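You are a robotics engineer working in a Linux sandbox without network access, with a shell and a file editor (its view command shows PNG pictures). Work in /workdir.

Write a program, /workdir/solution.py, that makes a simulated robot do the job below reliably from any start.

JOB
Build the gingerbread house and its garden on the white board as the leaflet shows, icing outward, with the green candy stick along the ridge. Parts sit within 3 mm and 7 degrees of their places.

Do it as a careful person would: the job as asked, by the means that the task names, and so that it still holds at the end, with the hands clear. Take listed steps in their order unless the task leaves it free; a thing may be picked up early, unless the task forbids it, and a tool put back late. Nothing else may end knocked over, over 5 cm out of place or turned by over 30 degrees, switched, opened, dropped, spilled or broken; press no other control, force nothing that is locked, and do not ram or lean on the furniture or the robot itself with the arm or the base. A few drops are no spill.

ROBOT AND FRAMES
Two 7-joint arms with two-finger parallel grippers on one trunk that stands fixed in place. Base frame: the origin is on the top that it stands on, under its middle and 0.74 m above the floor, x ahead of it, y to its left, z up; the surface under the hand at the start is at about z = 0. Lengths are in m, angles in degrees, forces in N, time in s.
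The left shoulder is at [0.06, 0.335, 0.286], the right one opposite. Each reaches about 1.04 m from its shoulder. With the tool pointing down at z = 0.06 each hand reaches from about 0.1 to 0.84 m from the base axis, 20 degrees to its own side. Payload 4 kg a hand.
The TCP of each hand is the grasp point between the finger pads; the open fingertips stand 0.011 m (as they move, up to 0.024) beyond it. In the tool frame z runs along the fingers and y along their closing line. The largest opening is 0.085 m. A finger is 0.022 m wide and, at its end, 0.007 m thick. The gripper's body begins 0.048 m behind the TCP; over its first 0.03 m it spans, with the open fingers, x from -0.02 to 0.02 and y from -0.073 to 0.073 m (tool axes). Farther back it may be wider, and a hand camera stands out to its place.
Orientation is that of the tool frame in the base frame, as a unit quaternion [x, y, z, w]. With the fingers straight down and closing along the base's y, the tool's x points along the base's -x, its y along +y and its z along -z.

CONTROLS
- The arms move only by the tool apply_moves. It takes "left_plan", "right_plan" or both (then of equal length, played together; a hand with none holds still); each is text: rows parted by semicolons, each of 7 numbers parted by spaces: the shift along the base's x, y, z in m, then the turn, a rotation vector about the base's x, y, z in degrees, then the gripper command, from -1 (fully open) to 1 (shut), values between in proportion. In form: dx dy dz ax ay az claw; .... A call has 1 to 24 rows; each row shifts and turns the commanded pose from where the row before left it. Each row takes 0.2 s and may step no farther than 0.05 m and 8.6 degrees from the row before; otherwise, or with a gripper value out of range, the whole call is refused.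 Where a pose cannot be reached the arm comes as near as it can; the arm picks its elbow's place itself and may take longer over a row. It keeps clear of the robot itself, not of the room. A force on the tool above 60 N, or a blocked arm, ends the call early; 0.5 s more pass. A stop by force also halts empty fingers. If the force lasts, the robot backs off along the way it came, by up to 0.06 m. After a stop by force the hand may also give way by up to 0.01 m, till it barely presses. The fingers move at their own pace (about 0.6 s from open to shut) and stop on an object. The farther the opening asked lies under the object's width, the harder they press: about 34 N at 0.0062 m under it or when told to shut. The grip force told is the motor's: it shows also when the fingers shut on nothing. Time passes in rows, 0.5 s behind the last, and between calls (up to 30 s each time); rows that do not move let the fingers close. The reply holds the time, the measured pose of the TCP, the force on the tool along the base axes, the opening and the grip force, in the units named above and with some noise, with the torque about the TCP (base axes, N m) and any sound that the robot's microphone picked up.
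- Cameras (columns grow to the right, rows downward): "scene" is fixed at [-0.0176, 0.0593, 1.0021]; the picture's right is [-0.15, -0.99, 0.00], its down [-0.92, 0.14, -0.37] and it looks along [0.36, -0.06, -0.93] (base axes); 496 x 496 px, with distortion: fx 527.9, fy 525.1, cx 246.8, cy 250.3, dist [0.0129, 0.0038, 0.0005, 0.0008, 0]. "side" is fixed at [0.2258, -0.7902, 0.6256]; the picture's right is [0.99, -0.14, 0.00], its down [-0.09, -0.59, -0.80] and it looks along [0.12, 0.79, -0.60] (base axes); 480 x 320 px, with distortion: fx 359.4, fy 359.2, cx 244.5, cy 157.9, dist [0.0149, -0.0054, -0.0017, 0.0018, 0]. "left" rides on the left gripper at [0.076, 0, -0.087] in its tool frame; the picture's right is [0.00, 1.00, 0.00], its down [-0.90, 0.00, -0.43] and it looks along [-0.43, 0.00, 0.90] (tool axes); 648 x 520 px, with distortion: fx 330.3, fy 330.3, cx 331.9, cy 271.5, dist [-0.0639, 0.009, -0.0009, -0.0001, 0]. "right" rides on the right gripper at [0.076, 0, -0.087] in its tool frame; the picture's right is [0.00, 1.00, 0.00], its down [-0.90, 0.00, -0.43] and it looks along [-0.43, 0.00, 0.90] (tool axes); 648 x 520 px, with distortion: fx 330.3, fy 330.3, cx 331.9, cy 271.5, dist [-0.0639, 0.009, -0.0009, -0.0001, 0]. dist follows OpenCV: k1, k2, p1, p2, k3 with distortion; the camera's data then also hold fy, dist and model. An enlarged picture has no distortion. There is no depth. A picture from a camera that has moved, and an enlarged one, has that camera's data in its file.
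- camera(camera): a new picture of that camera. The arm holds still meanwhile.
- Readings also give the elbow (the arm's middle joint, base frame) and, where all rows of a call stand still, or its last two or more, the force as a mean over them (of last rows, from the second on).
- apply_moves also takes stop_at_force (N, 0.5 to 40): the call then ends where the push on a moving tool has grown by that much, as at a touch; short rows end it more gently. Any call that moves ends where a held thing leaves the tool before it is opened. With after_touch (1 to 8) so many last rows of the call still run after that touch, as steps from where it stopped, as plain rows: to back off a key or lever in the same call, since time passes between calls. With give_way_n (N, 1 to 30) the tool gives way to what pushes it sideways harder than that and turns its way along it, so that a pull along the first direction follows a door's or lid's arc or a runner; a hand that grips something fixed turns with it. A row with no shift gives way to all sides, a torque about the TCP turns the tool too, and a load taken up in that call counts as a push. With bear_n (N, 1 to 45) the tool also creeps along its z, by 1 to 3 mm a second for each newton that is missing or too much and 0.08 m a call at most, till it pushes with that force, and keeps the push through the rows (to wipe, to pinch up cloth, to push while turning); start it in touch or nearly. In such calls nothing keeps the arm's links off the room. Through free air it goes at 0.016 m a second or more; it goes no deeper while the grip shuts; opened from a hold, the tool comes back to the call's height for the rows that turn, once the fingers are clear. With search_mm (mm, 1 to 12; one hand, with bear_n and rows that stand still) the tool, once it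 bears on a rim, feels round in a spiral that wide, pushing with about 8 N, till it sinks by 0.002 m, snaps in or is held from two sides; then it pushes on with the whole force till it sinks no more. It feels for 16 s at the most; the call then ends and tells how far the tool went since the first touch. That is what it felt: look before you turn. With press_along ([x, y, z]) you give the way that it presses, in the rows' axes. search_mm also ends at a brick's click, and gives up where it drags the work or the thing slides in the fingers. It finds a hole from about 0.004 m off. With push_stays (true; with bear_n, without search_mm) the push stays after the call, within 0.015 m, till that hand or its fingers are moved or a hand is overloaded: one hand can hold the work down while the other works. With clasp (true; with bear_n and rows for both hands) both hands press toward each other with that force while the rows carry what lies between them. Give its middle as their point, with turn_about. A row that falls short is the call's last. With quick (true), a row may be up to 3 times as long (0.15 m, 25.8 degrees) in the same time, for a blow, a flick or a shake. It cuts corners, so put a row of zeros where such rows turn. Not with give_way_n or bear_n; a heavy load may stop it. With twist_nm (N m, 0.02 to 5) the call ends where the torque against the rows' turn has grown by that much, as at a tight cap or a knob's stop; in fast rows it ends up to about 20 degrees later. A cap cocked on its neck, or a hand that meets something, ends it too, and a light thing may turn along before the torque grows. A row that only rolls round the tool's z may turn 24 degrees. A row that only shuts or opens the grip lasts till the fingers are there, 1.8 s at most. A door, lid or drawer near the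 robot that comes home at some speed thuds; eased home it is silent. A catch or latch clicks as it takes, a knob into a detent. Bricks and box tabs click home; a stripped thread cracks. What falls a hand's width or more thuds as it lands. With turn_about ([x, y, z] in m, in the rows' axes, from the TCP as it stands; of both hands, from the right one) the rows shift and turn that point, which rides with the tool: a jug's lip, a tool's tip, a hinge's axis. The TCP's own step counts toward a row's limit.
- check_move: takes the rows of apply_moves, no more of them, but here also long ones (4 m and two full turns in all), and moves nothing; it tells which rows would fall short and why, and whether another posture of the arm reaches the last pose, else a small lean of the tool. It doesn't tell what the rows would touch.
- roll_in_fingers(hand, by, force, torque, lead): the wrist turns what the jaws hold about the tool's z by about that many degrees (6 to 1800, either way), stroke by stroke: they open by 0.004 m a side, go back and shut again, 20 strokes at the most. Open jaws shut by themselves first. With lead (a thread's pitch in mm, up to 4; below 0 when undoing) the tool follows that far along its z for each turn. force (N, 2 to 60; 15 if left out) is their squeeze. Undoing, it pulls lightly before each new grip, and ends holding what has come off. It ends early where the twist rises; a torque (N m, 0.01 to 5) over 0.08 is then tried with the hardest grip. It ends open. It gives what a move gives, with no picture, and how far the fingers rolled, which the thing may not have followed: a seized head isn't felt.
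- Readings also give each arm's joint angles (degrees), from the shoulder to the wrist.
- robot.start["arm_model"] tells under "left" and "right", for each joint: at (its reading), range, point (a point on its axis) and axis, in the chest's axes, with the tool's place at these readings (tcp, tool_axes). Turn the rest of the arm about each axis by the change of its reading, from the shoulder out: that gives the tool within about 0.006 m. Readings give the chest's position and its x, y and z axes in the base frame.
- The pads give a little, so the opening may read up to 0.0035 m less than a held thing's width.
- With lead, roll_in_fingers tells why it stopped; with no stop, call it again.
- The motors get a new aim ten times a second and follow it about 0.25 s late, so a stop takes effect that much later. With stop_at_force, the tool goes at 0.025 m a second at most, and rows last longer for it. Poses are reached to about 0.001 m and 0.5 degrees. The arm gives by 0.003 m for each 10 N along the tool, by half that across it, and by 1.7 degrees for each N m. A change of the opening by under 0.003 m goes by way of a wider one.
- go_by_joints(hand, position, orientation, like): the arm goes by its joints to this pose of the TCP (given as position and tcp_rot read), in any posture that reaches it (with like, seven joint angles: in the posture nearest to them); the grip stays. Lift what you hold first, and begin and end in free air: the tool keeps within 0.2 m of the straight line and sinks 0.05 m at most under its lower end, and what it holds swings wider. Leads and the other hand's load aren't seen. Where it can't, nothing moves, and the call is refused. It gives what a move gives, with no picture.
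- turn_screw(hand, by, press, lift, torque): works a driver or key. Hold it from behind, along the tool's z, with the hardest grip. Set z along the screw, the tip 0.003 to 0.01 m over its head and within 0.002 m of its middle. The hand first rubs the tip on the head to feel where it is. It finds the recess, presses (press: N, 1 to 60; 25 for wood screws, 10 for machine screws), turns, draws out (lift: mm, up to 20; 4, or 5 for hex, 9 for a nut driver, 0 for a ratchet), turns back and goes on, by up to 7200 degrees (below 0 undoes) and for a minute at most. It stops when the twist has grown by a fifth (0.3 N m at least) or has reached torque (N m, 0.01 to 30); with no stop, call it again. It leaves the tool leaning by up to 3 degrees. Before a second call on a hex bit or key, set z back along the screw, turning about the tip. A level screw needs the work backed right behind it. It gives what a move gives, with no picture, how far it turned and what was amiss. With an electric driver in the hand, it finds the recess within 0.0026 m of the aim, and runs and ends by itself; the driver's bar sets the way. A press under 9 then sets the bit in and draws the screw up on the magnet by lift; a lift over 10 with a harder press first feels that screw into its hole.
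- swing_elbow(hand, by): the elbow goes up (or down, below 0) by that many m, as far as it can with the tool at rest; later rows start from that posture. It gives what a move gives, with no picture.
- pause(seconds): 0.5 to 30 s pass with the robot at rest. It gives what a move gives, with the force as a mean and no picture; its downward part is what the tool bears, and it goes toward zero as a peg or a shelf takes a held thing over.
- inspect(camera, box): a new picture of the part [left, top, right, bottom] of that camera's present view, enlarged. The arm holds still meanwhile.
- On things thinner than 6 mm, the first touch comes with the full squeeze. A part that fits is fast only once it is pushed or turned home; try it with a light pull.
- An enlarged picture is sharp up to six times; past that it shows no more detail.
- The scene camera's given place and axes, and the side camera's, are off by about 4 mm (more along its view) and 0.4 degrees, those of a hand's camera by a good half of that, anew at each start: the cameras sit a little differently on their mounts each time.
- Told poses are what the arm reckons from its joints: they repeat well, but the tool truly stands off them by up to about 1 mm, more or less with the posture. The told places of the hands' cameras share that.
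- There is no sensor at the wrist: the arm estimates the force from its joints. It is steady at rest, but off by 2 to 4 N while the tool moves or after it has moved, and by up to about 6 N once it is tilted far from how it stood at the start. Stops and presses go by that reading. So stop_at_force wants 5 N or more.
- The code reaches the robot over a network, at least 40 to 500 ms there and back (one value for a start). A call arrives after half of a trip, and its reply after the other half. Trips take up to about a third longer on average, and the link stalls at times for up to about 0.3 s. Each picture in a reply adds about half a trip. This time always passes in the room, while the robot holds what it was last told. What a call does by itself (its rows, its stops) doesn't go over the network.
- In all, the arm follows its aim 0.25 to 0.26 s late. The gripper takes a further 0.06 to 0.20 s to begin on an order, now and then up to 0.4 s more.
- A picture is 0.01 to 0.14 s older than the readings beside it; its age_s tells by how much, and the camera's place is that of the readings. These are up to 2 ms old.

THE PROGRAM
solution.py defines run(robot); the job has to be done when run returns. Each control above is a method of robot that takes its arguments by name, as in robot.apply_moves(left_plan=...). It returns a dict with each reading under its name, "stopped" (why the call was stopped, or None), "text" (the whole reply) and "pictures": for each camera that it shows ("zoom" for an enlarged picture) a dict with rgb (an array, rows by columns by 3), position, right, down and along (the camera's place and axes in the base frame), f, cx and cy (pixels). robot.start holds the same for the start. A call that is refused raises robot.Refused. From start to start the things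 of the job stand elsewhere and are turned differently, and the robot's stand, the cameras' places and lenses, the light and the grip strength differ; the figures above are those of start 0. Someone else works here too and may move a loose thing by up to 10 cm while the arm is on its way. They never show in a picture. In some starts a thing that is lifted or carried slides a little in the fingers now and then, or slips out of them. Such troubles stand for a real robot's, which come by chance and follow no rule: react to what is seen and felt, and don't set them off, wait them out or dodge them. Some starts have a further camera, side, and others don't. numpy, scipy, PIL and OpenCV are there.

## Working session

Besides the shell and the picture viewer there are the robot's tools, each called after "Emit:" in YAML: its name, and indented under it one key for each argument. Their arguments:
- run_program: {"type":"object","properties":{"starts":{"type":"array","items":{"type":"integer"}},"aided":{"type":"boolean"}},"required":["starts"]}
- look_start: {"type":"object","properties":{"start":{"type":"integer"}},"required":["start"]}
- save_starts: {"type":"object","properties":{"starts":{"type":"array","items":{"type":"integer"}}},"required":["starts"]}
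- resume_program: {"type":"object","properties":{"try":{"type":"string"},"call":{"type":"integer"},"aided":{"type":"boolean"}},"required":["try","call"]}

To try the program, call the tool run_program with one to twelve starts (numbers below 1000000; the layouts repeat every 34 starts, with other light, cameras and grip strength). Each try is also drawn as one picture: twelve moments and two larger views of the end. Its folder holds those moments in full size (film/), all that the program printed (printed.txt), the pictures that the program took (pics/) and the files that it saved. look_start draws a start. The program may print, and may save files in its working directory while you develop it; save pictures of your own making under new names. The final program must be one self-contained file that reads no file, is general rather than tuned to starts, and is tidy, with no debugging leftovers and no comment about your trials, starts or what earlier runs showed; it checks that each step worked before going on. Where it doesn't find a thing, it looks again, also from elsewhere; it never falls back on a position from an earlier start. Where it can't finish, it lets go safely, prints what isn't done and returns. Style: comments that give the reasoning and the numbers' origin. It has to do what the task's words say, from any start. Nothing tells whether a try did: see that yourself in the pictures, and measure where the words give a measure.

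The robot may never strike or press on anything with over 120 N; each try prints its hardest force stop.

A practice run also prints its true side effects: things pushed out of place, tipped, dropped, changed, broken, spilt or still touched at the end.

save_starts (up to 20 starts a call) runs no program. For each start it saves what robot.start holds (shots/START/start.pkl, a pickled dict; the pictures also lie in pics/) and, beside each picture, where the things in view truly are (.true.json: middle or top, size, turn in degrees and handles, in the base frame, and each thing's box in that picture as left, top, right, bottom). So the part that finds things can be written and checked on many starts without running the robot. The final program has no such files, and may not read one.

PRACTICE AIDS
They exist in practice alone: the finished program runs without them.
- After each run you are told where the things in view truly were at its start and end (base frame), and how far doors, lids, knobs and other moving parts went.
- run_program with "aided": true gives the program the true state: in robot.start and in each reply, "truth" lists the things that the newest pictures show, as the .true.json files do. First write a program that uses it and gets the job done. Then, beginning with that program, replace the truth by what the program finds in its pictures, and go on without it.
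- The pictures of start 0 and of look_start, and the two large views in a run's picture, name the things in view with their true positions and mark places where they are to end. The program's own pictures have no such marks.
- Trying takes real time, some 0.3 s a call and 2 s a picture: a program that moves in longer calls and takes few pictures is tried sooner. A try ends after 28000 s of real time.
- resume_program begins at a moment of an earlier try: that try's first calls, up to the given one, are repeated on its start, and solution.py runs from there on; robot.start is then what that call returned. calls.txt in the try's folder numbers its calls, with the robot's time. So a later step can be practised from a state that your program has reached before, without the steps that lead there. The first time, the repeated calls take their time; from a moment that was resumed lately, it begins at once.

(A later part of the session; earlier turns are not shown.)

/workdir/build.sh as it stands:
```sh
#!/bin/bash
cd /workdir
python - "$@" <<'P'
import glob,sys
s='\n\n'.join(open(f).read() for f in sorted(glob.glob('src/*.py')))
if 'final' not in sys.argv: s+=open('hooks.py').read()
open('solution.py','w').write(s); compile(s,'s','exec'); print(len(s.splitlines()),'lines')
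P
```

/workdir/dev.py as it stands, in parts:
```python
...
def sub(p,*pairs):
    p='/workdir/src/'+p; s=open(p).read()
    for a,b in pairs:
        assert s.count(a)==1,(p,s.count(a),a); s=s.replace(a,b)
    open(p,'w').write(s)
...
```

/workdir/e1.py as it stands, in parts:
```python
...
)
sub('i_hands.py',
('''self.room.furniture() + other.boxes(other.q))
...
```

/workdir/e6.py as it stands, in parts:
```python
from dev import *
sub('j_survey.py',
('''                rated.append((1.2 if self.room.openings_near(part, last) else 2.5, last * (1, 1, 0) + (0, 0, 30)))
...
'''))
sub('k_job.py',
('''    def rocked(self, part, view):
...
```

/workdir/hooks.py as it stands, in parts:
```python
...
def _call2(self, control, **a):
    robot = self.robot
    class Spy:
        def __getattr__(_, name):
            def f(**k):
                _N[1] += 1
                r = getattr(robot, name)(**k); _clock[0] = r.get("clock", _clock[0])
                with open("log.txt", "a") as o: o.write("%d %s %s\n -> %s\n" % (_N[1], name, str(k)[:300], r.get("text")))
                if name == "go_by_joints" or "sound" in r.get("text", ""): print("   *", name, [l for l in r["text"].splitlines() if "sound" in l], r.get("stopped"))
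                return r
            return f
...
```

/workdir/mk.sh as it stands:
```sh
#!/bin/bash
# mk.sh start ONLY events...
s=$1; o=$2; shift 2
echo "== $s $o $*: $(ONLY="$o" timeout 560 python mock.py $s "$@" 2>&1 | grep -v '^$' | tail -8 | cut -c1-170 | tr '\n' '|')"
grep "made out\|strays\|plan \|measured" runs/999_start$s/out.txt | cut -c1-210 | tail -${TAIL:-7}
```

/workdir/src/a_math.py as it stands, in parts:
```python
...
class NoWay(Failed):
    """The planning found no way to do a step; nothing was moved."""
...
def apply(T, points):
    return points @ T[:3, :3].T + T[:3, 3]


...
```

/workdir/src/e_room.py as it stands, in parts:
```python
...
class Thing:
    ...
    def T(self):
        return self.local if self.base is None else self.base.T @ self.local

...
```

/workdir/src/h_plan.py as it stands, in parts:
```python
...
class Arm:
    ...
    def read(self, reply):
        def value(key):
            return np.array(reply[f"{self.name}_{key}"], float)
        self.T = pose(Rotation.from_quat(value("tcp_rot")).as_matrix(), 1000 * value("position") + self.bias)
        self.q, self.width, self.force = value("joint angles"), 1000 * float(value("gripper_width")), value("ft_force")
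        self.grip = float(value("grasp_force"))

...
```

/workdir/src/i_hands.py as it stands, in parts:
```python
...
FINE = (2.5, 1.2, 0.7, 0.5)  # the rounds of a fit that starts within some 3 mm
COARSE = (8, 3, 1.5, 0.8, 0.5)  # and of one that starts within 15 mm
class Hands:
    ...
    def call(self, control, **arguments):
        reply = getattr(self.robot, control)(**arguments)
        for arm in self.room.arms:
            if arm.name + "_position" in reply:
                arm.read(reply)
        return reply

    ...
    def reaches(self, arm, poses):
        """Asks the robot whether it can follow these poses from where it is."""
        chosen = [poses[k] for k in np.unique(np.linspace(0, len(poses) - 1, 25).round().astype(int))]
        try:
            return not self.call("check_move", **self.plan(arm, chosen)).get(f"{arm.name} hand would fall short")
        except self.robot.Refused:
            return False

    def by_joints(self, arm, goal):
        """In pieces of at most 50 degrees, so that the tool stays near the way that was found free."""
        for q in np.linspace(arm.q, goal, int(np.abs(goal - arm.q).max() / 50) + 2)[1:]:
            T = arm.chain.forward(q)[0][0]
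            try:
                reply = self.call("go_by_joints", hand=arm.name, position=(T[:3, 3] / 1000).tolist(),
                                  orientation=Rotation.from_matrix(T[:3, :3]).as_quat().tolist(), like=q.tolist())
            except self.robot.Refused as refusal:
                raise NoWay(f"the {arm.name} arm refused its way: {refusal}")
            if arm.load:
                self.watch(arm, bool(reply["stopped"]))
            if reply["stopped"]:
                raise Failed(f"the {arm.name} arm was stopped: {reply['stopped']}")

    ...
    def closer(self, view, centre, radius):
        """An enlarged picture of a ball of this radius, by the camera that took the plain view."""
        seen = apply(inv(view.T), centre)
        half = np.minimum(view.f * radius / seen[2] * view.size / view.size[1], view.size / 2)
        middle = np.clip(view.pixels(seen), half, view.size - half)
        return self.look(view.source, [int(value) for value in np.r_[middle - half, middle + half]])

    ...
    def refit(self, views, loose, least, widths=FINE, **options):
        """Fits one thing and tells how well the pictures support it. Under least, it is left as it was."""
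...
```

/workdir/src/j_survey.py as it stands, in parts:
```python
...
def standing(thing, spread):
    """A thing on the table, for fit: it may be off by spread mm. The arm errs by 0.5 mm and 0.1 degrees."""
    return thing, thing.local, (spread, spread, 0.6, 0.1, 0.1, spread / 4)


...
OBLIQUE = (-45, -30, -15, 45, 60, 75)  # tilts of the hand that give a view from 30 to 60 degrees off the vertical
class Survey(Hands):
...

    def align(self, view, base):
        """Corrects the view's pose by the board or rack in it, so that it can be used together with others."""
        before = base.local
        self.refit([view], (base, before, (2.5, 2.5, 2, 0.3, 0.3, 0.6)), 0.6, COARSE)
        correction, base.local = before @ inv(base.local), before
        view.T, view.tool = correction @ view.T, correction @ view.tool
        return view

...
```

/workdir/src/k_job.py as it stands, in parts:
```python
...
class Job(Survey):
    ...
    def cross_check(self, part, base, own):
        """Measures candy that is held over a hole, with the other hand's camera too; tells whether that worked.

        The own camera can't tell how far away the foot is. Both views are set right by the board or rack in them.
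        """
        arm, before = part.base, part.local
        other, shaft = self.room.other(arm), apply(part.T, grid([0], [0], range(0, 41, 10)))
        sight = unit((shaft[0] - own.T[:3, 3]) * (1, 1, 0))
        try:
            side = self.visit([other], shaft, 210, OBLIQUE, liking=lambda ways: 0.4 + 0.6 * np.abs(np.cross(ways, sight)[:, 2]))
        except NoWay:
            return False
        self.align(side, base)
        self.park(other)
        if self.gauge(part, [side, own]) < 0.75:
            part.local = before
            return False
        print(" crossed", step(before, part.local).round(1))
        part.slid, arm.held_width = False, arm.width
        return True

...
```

```bash
cd /workdir && export OMP_NUM_THREADS=1 && cat > e7.py <<'E'
from dev import *
sub('j_survey.py',
('''    def align(self, view, base):
''','''    def align(self, view, base, bare=False):
'''),
('''        self.refit([view], (base, before, (2.5, 2.5, 2, 0.3, 0.3, 0.6)), 0.6, COARSE)
''','''        self.refit([view], (base, before, (2.5, 2.5, 2, 0.3, 0.3, 0.6)), 0.6, COARSE)
        if bare:
            self.refit([view], standing(base, 1), 0.7, FINE[1:], bare=True)
'''))
sub('k_job.py',
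('''shaft, 210, OBLIQUE, liking=lambda ways: 0.4 + 0.6 * np.abs(np.cross(ways, sight)[:, 2]))
        except NoWay:
            return False
        self.align(side, base)
''','''shaft, 330, OBLIQUE, liking=lambda ways: 0.4 + 0.6 * np.abs(np.cross(ways, sight)[:, 2]))
        except NoWay:
            return False
        side = self.align(self.closer(side, shaft[0], 100), base, bare=True)
'''))
E
python e7.py; ./build.sh && (TAIL=5 ./mk.sh 5 "wall,gable,roof,cane" twist:c:14 > o1.txt & TAIL=24 ./mk.sh 3 "wall,gable,tree,roof,fence,cane" > o2.txt; wait); cat o1.txt o2.txt; grep -h "crossed\|FORCED" runs/999_start{5,3}/out.txt | cut -c1-160
```

```text
2738 lines
== 5 wall,gable,roof,cane twist:c:14: mock: collision right -6.9 at 236|285 the house and its garden are built|mock 5 clock 469 bad []|
 185   290 f78 plan right cane 2.8 [('leave', 'right', 'a hole of the small rack'), ('take', 'left', 'a hole of the small rack'), ('leave', 'left', 'right cane')] 8 [ 0.  0. -1.] [10.  0. 61.]
 220   359 f94 plan right cane 1.4 [('leave', 'left', 'right cane')] 30.4 [ 0.    0.34 -0.94] [11. -2. 54.]
 243   398 f105 plan lollipop 4.1 [('leave', 'right', 'lollipop')] 26 [-0.5  -0.5  -0.71] [-2. -2. 63.]
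 258   426 f112  measured [-0.4 -0.2  1.1  0.2 -0.2  0.2]
 258   426 f112 plan lollipop 0.1 [('leave', 'right', 'lollipop')] 24.53085294150401 [-0.5  -0.5  -0.71] [-2. -2. 64.]
== 3 wall,gable,tree,roof,fence,cane : 147 !! pointed tree half: the left arm fell short|mock: collision left -6.2 at 330|334 the house and its garden are built|mock 3 clock 534 bad []|
  30    65 f11 plan left wall 1.4 [('leave', 'right', 'left wall')] 6.6 [-0.26  0.   -0.97] [24.  0. 40.]
  51    97 f19 plan right wall 1.1 [('leave', 'right', 'right wall')] 6.6 [-0.26  0.   -0.97] [-2.  0. 40.]
  71   126 f27 plan window gable 0.6 [('leave', 'left', 'window gable')] 6.6 [ 0.  0. -1.] [ 0.  0. 76.]
  94   166 f35 plan door gable 0.7 [('leave', 'left', 'door gable')] 6.6 [ 0.  0. -1.] [ 0.  0. 76.]
 114   196 f43 plan tabbed tree half 0.4 [('leave', 'left', 'tabbed tree half')] 6.6 [ 0.  0. -1.] [ 0.  0. 39.]
 134   224 f52 plan pointed tree half 1.4 [('leave', 'left', 'pointed tree half')] 6.6 [ 0.  0. -1.] [-0.  0. 65.]
 153   251 f55 plan pointed tree half 1.4 [('leave', 'left', 'pointed tree half')] 6.623881298851501 [ 0.  0. -1.] [-0.  0. 65.]
 165   270 f60 plan right roof 3.5 [('leave', 'left', 'right roof')] 6.6 [ 0.5   0.   -0.87] [ 5.  0. 68.]
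 185   300 f69 plan left roof 3.2 [('leave', 'left', 'left roof')] 6.6 [ 0.  0. -1.] [ 0.  0. 67.]
 205   330 f78 plan left fence 1.4 [('leave', 'right', 'left fence')] 6.6 [ 0.26  0.   -0.97] [-12.   0.  17.]
 228   367 f87 plan right fence 1.1 [('leave', 'right', 'right fence')] 6.6 [ 0.26  0.   -0.97] [-12.   0.  17.]
 247   393 f96 plan left cane 2.2 [('leave', 'left', 'left cane')] 30.4 [ 0.   -0.71 -0.71] [11. -1. 55.]
 274   442 f107 plan right cane 1.1 [('leave', 'left', 'right cane')] 30.4 [ 0.    0.17 -0.98] [11. -3. 54.]
 293   465 f118 plan lollipop 2.5 [('leave', 'left', 'lollipop')] 26 [-0.71  0.   -0.71] [-4.  0. 63.]
 305   487 f125  measured [-0.5 -0.   0.8  0.3 -0.3  0.4]
 305   487 f125 plan lollipop 0.4 [('leave', 'left', 'lollipop')] 24.365414630977753 [-0.7  -0.01 -0.71] [-3. -0. 64.]
 177   281 f73  crossed [  2.7  -0.4   0.9   4.9  -0.1 -13.4]
 210   348 f89  crossed [ 0.5  2.2  0.5 -1.1 -0.3 -0.3]
 269   445 f121  crossed [ 0.2  0.1 -0.6  0.2 -0.5  0.3]
 144   238 f55 FORCED DROP pointed tree [401. -45.  98.]
 262   430 f99 FORCED DROP cane [281. 108.  43.]
 317   512 f134  crossed [ 0.1 -0.2 -0.1 -0.  -0.  -0.2]
```

```bash
cd /workdir && export OMP_NUM_THREADS=1 && (TAIL=14 ./mk.sh 0 "cane" drop:1:top drop:5:top > o1.txt & TAIL=14 ./mk.sh 2 "door,fence" drop:2:top drop:5:lean > o2.txt; wait); cat o1.txt o2.txt
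```

```text
== 0 cane drop:1:top drop:5:top: mock: dropped cane [ 314. -322.   26.] [0. 1. 0.]|44 !! left cane: it slipped out of the fingers|CRASH ^^^^^^|  File "solution.py", line 2122, in pose_in|    outlined = [part.T] * (np.linalg.norm(apply(part.T, part.shape.middle) - centre) < 15)|               ~~~~~~~~~^~~~~~~~~~~~~~~~~~~~~~~~~~~~~~~~~~~~~~~~~~~~~~~~~~~~~~~~~~~~~~~~~~|TypeError: can't multiply sequence by non-int of type 'numpy.bool'|mock 0 clock 118 bad [('left cane', np.float64(298.0), [array([-297.9,  129.1,   23.8]), array([-323.5,   93.5,    6. ])]), ('right cane', np.float64(365.5), [array([-297|
  32    68 f11 plan left cane 0.7 [('leave', 'left', 'left cane')] 8 [ 0.  0. -1.] [10.  0. 61.]
  52   104 f14  strays [((0.6), array([ 307., -278.,   15.])), (2.5, array([ 339., -249.,   30.]))]
== 2 door,fence drop:2:top drop:5:lean: mock: dropped door gable [276. 311.  25.] [0. 1. 0.]|64 !! door gable: it slipped out of the fingers|CRASH ^^^^^^|  File "solution.py", line 2122, in pose_in|    outlined = [part.T] * (np.linalg.norm(apply(part.T, part.shape.middle) - centre) < 15)|               ~~~~~~~~~^~~~~~~~~~~~~~~~~~~~~~~~~~~~~~~~~~~~~~~~~~~~~~~~~~~~~~~~~~~~~~~~~~|TypeError: can't multiply sequence by non-int of type 'numpy.bool'|mock 2 clock 148 bad [('door gable', np.float64(328.8), [array([ 274.1, -148.1,    5.3])]), ('door', np.float64(260.3), [array([-166.7,  188.3,   19.9])]), ('left fence',|
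  32    68 f11 plan window gable 1.2 [('leave', 'right', 'window gable')] 6.6 [-0.26  0.   -0.97] [-2.  0. 76.]
  53   104 f19 plan door gable 0.9 [('leave', 'right', 'door gable')] 6.6 [-0.26  0.   -0.97] [-2.  0. 76.]
  72   133 f23  strays [((1.0), array([294., 357.,  15.])), (2.5, array([284., 333.,  30.]))]
```

```bash
cd /workdir && export OMP_NUM_THREADS=1 && cat > e8.py <<'E'
from dev import *
sub('j_survey.py',
('''        outlined = [part.T] * (np.linalg.norm(apply(part.T, part.shape.middle) - centre) < 15)
''','''        outlined = [part.T] if np.linalg.norm(apply(part.T, part.shape.middle) - centre) < 15 else []
'''))
sub('i_hands.py',
('''        reply = getattr(self.robot, control)(**arguments)
''','''        try:
            reply = getattr(self.robot, control)(**arguments)
        except self.robot.Refused as refusal:
            raise NoWay(f"{control} was refused: {refusal}")
'''),
('''        except self.robot.Refused:
            return False
''','''        except NoWay:
            return False
'''),
('''            try:
                reply = self.call("go_by_joints", hand=arm.name, position=(T[:3, 3] / 1000).tolist(),
                                  orientation=Rotation.from_matrix(T[:3, :3]).as_quat().tolist(), like=q.tolist())
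            except self.robot.Refused as refusal:
                raise NoWay(f"the {arm.name} arm refused its way: {refusal}")
''','''            reply = self.call("go_by_joints", hand=arm.name, position=(T[:3, 3] / 1000).tolist(),
                              orientation=Rotation.from_matrix(T[:3, :3]).as_quat().tolist(), like=q.tolist())
'''))
h=open('hooks.py').read()
h=h.replace('''    class Spy:
        def __getattr__''','''    class Spy:
        Refused = robot.Refused
        def __getattr__''')
open('hooks.py','w').write(h)
E
python e8.py; ./build.sh; (TAIL=14 ./mk.sh 0 "cane" drop:1:top drop:5:top > o1.txt & TAIL=14 ./mk.sh 2 "door,fence" drop:2:top drop:5:lean > o2.txt; wait); cat o1.txt o2.txt
```

```text
2739 lines
== 0 cane drop:1:top drop:5:top: mock: dropped cane [ 314. -322.   26.] [0. 1. 0.]|44 !! left cane: it slipped out of the fingers|mock: dropped lollipop [ 394. -273.   24.] [1.  0.  0.2]|138 !! lollipop: it slipped out of the fingers|200 the house and its garden are built|mock 0 clock 363 bad []|
  52   104 f14  strays [((0.6), array([ 307., -278.,   15.])), (2.5, array([ 339., -249.,   30.]))]
  59   118 f56  made out cane 1.0 [ 314. -322.   27.] [ 0.  1. -0.]
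  59   118 f56 plan left cane 7.7 [('offer', 'right', None), ('take', 'left', None), ('leave', 'left', 'left cane')] 8 [ 0.   -0.71  0.71] [-0.  4. 11.]
  73   142 f65  measured [-0.4 -0.1  1.   0.  -0.   0. ]
  73   142 f65 plan left cane 2.2 [('offer', 'right', None), ('take', 'left', None), ('leave', 'left', 'left cane')] 8.007241818867465 [ 0.   -0.71  0.71] [ 0.  4. 10.]
  95   186 f72  measured [-0.6 -0.1  1.5  0.1  0.2  0. ]
  95   186 f72 plan left cane 0.4 [('leave', 'left', 'left cane')] 8.202214287184294 [-0. -0. -1.] [11. -0. 62.]
 107   205 f80 plan right cane 0.4 [('leave', 'left', 'right cane')] 8 [ 0.  0. -1.] [10.  0. 61.]
 127   234 f91 plan lollipop 4.0 [('leave', 'left', 'lollipop')] 26 [-0.97 -0.15 -0.21] [-5. -1. 66.]
 147   265 f93  strays [((0.9), array([ 406., -288.,   15.])), ((1.1), array([ 440., -335.,   15.])), (2.5, array([ 417., -303.,   30.])), (0, array([ 425., -314.,    9.]))]
 154   278 f115  made out lollipop 1.0 [ 394. -273.   25.] [ 0.58 -0.8   0.16]
 154   278 f115 plan lollipop 1.9 [('leave', 'right', 'lollipop')] 26 [-0.87  0.   -0.5 ] [-4.  0. 65.]
 166   292 f124  measured [-0.2  0.1  0.9 -1.7  0.3  0.8]
 166   292 f124 plan lollipop 0.5 [('leave', 'right', 'lollipop')] 24.7907739125624 [-0.86 -0.03 -0.5 ] [-4. -0. 65.]
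== 2 door,fence drop:2:top drop:5:lean: mock: dropped door gable [276. 311.  25.] [0. 1. 0.]|64 !! door gable: it slipped out of the fingers|80 !! door gable: no arm can take it to its place|82 not done: door gable, door, left fence, right fence|mock 2 clock 152 bad [('door gable', np.float64(328.8), [array([ 274.1, -148.1,    5.3])]), ('door', np.float64(260.3), [array([-166.7,  188.3,   19.9])]), ('left fence',|
  32    68 f11 plan window gable 1.2 [('leave', 'right', 'window gable')] 6.6 [-0.26  0.   -0.97] [-2.  0. 76.]
  53   104 f19 plan door gable 0.9 [('leave', 'right', 'door gable')] 6.6 [-0.26  0.   -0.97] [-2.  0. 76.]
  72   133 f23  strays [((1.0), array([294., 357.,  15.])), (2.5, array([284., 333.,  30.]))]
  80   148 f37  made out door gable 1.0 [276. 311.  26.] [-0.  1. -0.]
```

```bash
cd /workdir && ls && cat build.sh && cat hooks.py && wc -l src/*.py solution.py && python -c "import ast;ast.parse(open('solution.py').read())"
```

```text
__pycache__
a.txt
b.txt
bak
build.sh
d1.pkl
d2.pkl
dev.py
drops.py
e1.py
e2.py
e3.py
e4.py
e5.py
e6.py
e7.py
e8.py
gw.py
hooks.py
leaflets.pkl
lg.py
m.png
m2.py
m3.py
m4.py
meas.py
mk.sh
mock.py
mont.py
o1.txt
o2.txt
ov.py
pics
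raw.py
rb.py
runs
shots
solution.py
src
start0
strips.py
t1.py
t10.py
t11.py
t12.py
t13.py
t14.py
t15.py
t16.py
t17.py
t2.py
t20.py
t21.py
t22.py
t3.py
t30.py
t31.py
t4.py
t40.py
t41.py
t42.py
t43.py
t5.py
t50.py
t51.py
t52.py
t53.py
t54.py
t55.py
t56.py
t57.py
t58.py
t59.py
t6.py
t60.py
t61.py
t62.py
t63.py
t64.py
t65.py
t66.py
t67.py
t68.py
t69.py
t7.py
t70.py
t71.py
t72.py
t73.py
t74.py
t75.py
t76.py
t77.py
t78.py
t79.py
t8.py
t80.py
t81.py
t82.py
t83.py
t84.py
t85.py
t86.py
t87.py
t88.py
t9.py
t90.py
t91.py
t92.py
t93.py
t94.py
t95.py
v
v1.png
wl.py
#!/bin/bash
cd /workdir
python - "$@" <<'P'
import glob,sys
s='\n\n'.join(open(f).read() for f in sorted(glob.glob('src/*.py')))
if 'final' not in sys.argv: s+=open('hooks.py').read()
open('solution.py','w').write(s); compile(s,'s','exec'); print(len(s.splitlines()),'lines')
P


# ---- development hooks
RESUME, LIMIT, MAXFAIL, AFTER = None, 1700, 14, None
import pickle as _pk, os as _os, time as _time, sys as _sys, types as _types
np.set_printoptions(precision=2, suppress=True, linewidth=200)
_os.makedirs("fits", exist_ok=True); _os.makedirs("state", exist_ok=True)
_fit, _call, _install, _print, _N, _clock = Hands.fit, Hands.call, Job.install, print, [0, 0, 0], [0.0]
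class _Abort(BaseException): pass
def print(*a):
    with open("out.txt", "a") as f: _print("%4d %5.0f f%d" % (_N[1], _clock[0], _N[0]), *[str(x).replace("np.float64", "") for x in a], file=f)
    if str(a[0]).startswith(("!!", "not done", "the house", "stopped")): _print("%d" % _N[1], *a)
    if str(a[0]).startswith("!!"):
        _N[2] += 1
        if _N[2] > MAXFAIL: raise _Abort
_m = _types.ModuleType("sol"); _sys.modules["sol"] = _m
for _c in (Room, Arm, Thing, Shape, View, Chain, Seat):
    _c.__module__ = "sol"; setattr(_m, _c.__name__, _c)
_named = {**{("shape", k): v for k, v in SHAPES.items()}, **{("seat", s.name): s for g in STEPS for s in g}}
_ids = {id(v): k for k, v in _named.items()}
def _dump(obj, path):
    p = _pk.Pickler(open(path, "wb")); p.persistent_id = lambda o: _ids.get(id(o)); p.dump(obj)
def _load(path):
    p = _pk.Unpickler(open(path, "rb")); p.persistent_load = _named.get; return p.load()
View.__getstate__ = lambda v: {**v.__dict__, "rgb": v.rgb.astype(np.uint8)}
View.__setstate__ = lambda v, d: v.__dict__.update(d, rgb=d["rgb"].astype(np.float32))
def _overlay(fit, k, scale=1.5):
    e = fit.edges[k]; im = cv2.resize(e.view.rgb[:, :, ::-1].astype(np.uint8), None, fx=scale, fy=scale, interpolation=cv2.INTER_CUBIC)
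    for p, ww, d in zip(e.pixels, fit.matches[k][1], e.distinct):
        c = ((0, 255, 0) if ww > 0.12 else (0, 0, 255)) if d else ((255, 255, 0) if ww > 0.12 else (255, 0, 255))
        cv2.circle(im, tuple(np.round(((p + .5) * scale - .5) * 16).astype(int)), int(8 * scale), c, -1, cv2.LINE_AA, 4)
    return cv2.copyMakeBorder(im, 0, max(780 - im.shape[0], 0), 0, 0, 0)[:780]
def _fit2(self, views, loose, widths, *a, **k):
    keep = views[0].arm is not None or views[0].f > 700
    if keep:
        _N[0] += 1
        _dump((self.room, views, loose, widths, a, k), "fits/%03d.pkl" % _N[0])
    fit = _fit(self, views, loose, widths, *a, **k)
    if keep:
        cv2.imwrite("fits/%03d.jpg" % _N[0], np.hstack([_overlay(fit, j) for j in range(len(views))]))
    return fit
def _call2(self, control, **a):
    robot = self.robot
    class Spy:
        Refused = robot.Refused
        def __getattr__(_, name):
            def f(**k):
                _N[1] += 1
                r = getattr(robot, name)(**k); _clock[0] = r.get("clock", _clock[0])
                with open("log.txt", "a") as o: o.write("%d %s %s\n -> %s\n" % (_N[1], name, str(k)[:300], r.get("text")))
                if name == "go_by_joints" or "sound" in r.get("text", ""): print("   *", name, [l for l in r["text"].splitlines() if "sound" in l], r.get("stopped"))
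                return r
            return f
    if _clock[0] > LIMIT: raise _Abort
    self.robot = Spy()
    try: return _call(self, control, **a)
    finally: self.robot = robot
def _save(self):
    _dump((self.room, self.scene, self.scene_error, _N[:2]), "state/%03d.pkl" % _N[1])
def _install2(self, *a):
    _save(self); return _install(self, *a)
_look_over = Survey.look_over
def _look_over2(self):
    _save(self); return _look_over(self)
Hands.fit, Hands.call, Job.install, Survey.look_over = _fit2, _call2, _install2, _look_over2
_BOARDS = {0: (398, 39), 1: (216, -20), 2: (287, 49), 3: (350, 149), 4: (370, -134), 5: (363, -102), 6: (294, 78), 7: (438, -10), 8: (335, -43), 9: (357, 96), 10: (334, 137), 11: (306, -144), 12: (336, 4), 13: (388, -218), 14: (311, 4), 15: (289, 4), 16: (263, -116), 17: (338, -105), 18: (226, -107), 19: (371, -112), 20: (418, 33), 21: (348, -52), 22: (305, -74), 23: (296, 39), 24: (376, -239), 25: (211, -37), 26: (339, -44), 27: (330, 0), 28: (293, -102), 29: (336, -19), 30: (246, -1), 31: (219, 63), 32: (400, 140), 33: (290, -2)}
DROPS = {1: {"cane": 0.6, "fence": 0.5}, 3: {"cane": 1, "pointed tree": 0.5}, 6: {"lollipop": 0.6, "door": 0.5}, 10: {"stick": 0.5, "fence": 1},
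         12: {"lollipop": 1, "tabbed tree": 0.6}, 15: {"cane": 0.3, "stick": 0.8}, 16: {"door": 0.7, "cane": 0.8}, 18: {"wall": 0.3, "lollipop": 0.3},
         22: {"door gable": 0.6, "stick": 0.25}}
_play, _todo = Hands.play, []
def _play2(self, arm, poses, **o):
    if not _todo and "board" in self.room.things and not self.room.unknown:
        xy = self.room.things["board"].T[:2, 3]
        _todo.append(dict(DROPS.get(min(_BOARDS, key=lambda k: np.linalg.norm(xy - _BOARDS[k])), {})))
    part = arm.load
    if part and _todo and part.kind in _todo[0] and not o and len(poses) > 10 and _sys._getframe(2).f_code.co_name == "leave":
        k = int(_todo[0].pop(part.kind) * (len(poses) - 1))
        _play(self, arm, poses[:k + 1])
        claw, arm.load = arm.claw, None
        print("FORCED DROP", part.kind, part.T[:3, 3].round())
        self.fingers(arm, arm.width + 12)
        arm.claw = claw
        _play(self, arm, [arm.T, arm.T])
        arm.load = part
        return _play(self, arm, [arm.T] + poses[k:k + 4])
    return _play(self, arm, poses, **o)
Hands.play = _play2
_install3 = Job.install
Job.install = lambda self, seat, parts: _install3(self, seat, parts) or bool(DROPS) and seat.kind in ("fence", "door", "tabbed tree", "pointed tree", "stick", "cane")
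_run = run
def run(robot):
    t0 = _time.time()
    if RESUME:
        def init(self, robot):
            self.robot = robot; self.room, self.scene, self.scene_error, _N[:2] = _load(RESUME)
        Job.__init__, Job.survey = init, AFTER or (lambda self: None)
    try:
        _run(robot)
    except _Abort:
        _print("ABORT")
    except Exception:
        import traceback
        print(traceback.format_exc()); _print("CRASH", traceback.format_exc()[-300:])
    print("real", round(_time.time() - t0), "cpu", round(_time.process_time()))
    88 src/a_math.py
   225 src/b_shapes.py
    82 src/c_kin.py
   246 src/d_vision.py
   117 src/e_room.py
   180 src/f_search.py
   190 src/g_kit.py
   462 src/h_plan.py
   229 src/i_hands.py
   349 src/j_survey.py
   447 src/k_job.py
  2739 solution.py
  5354 total
```

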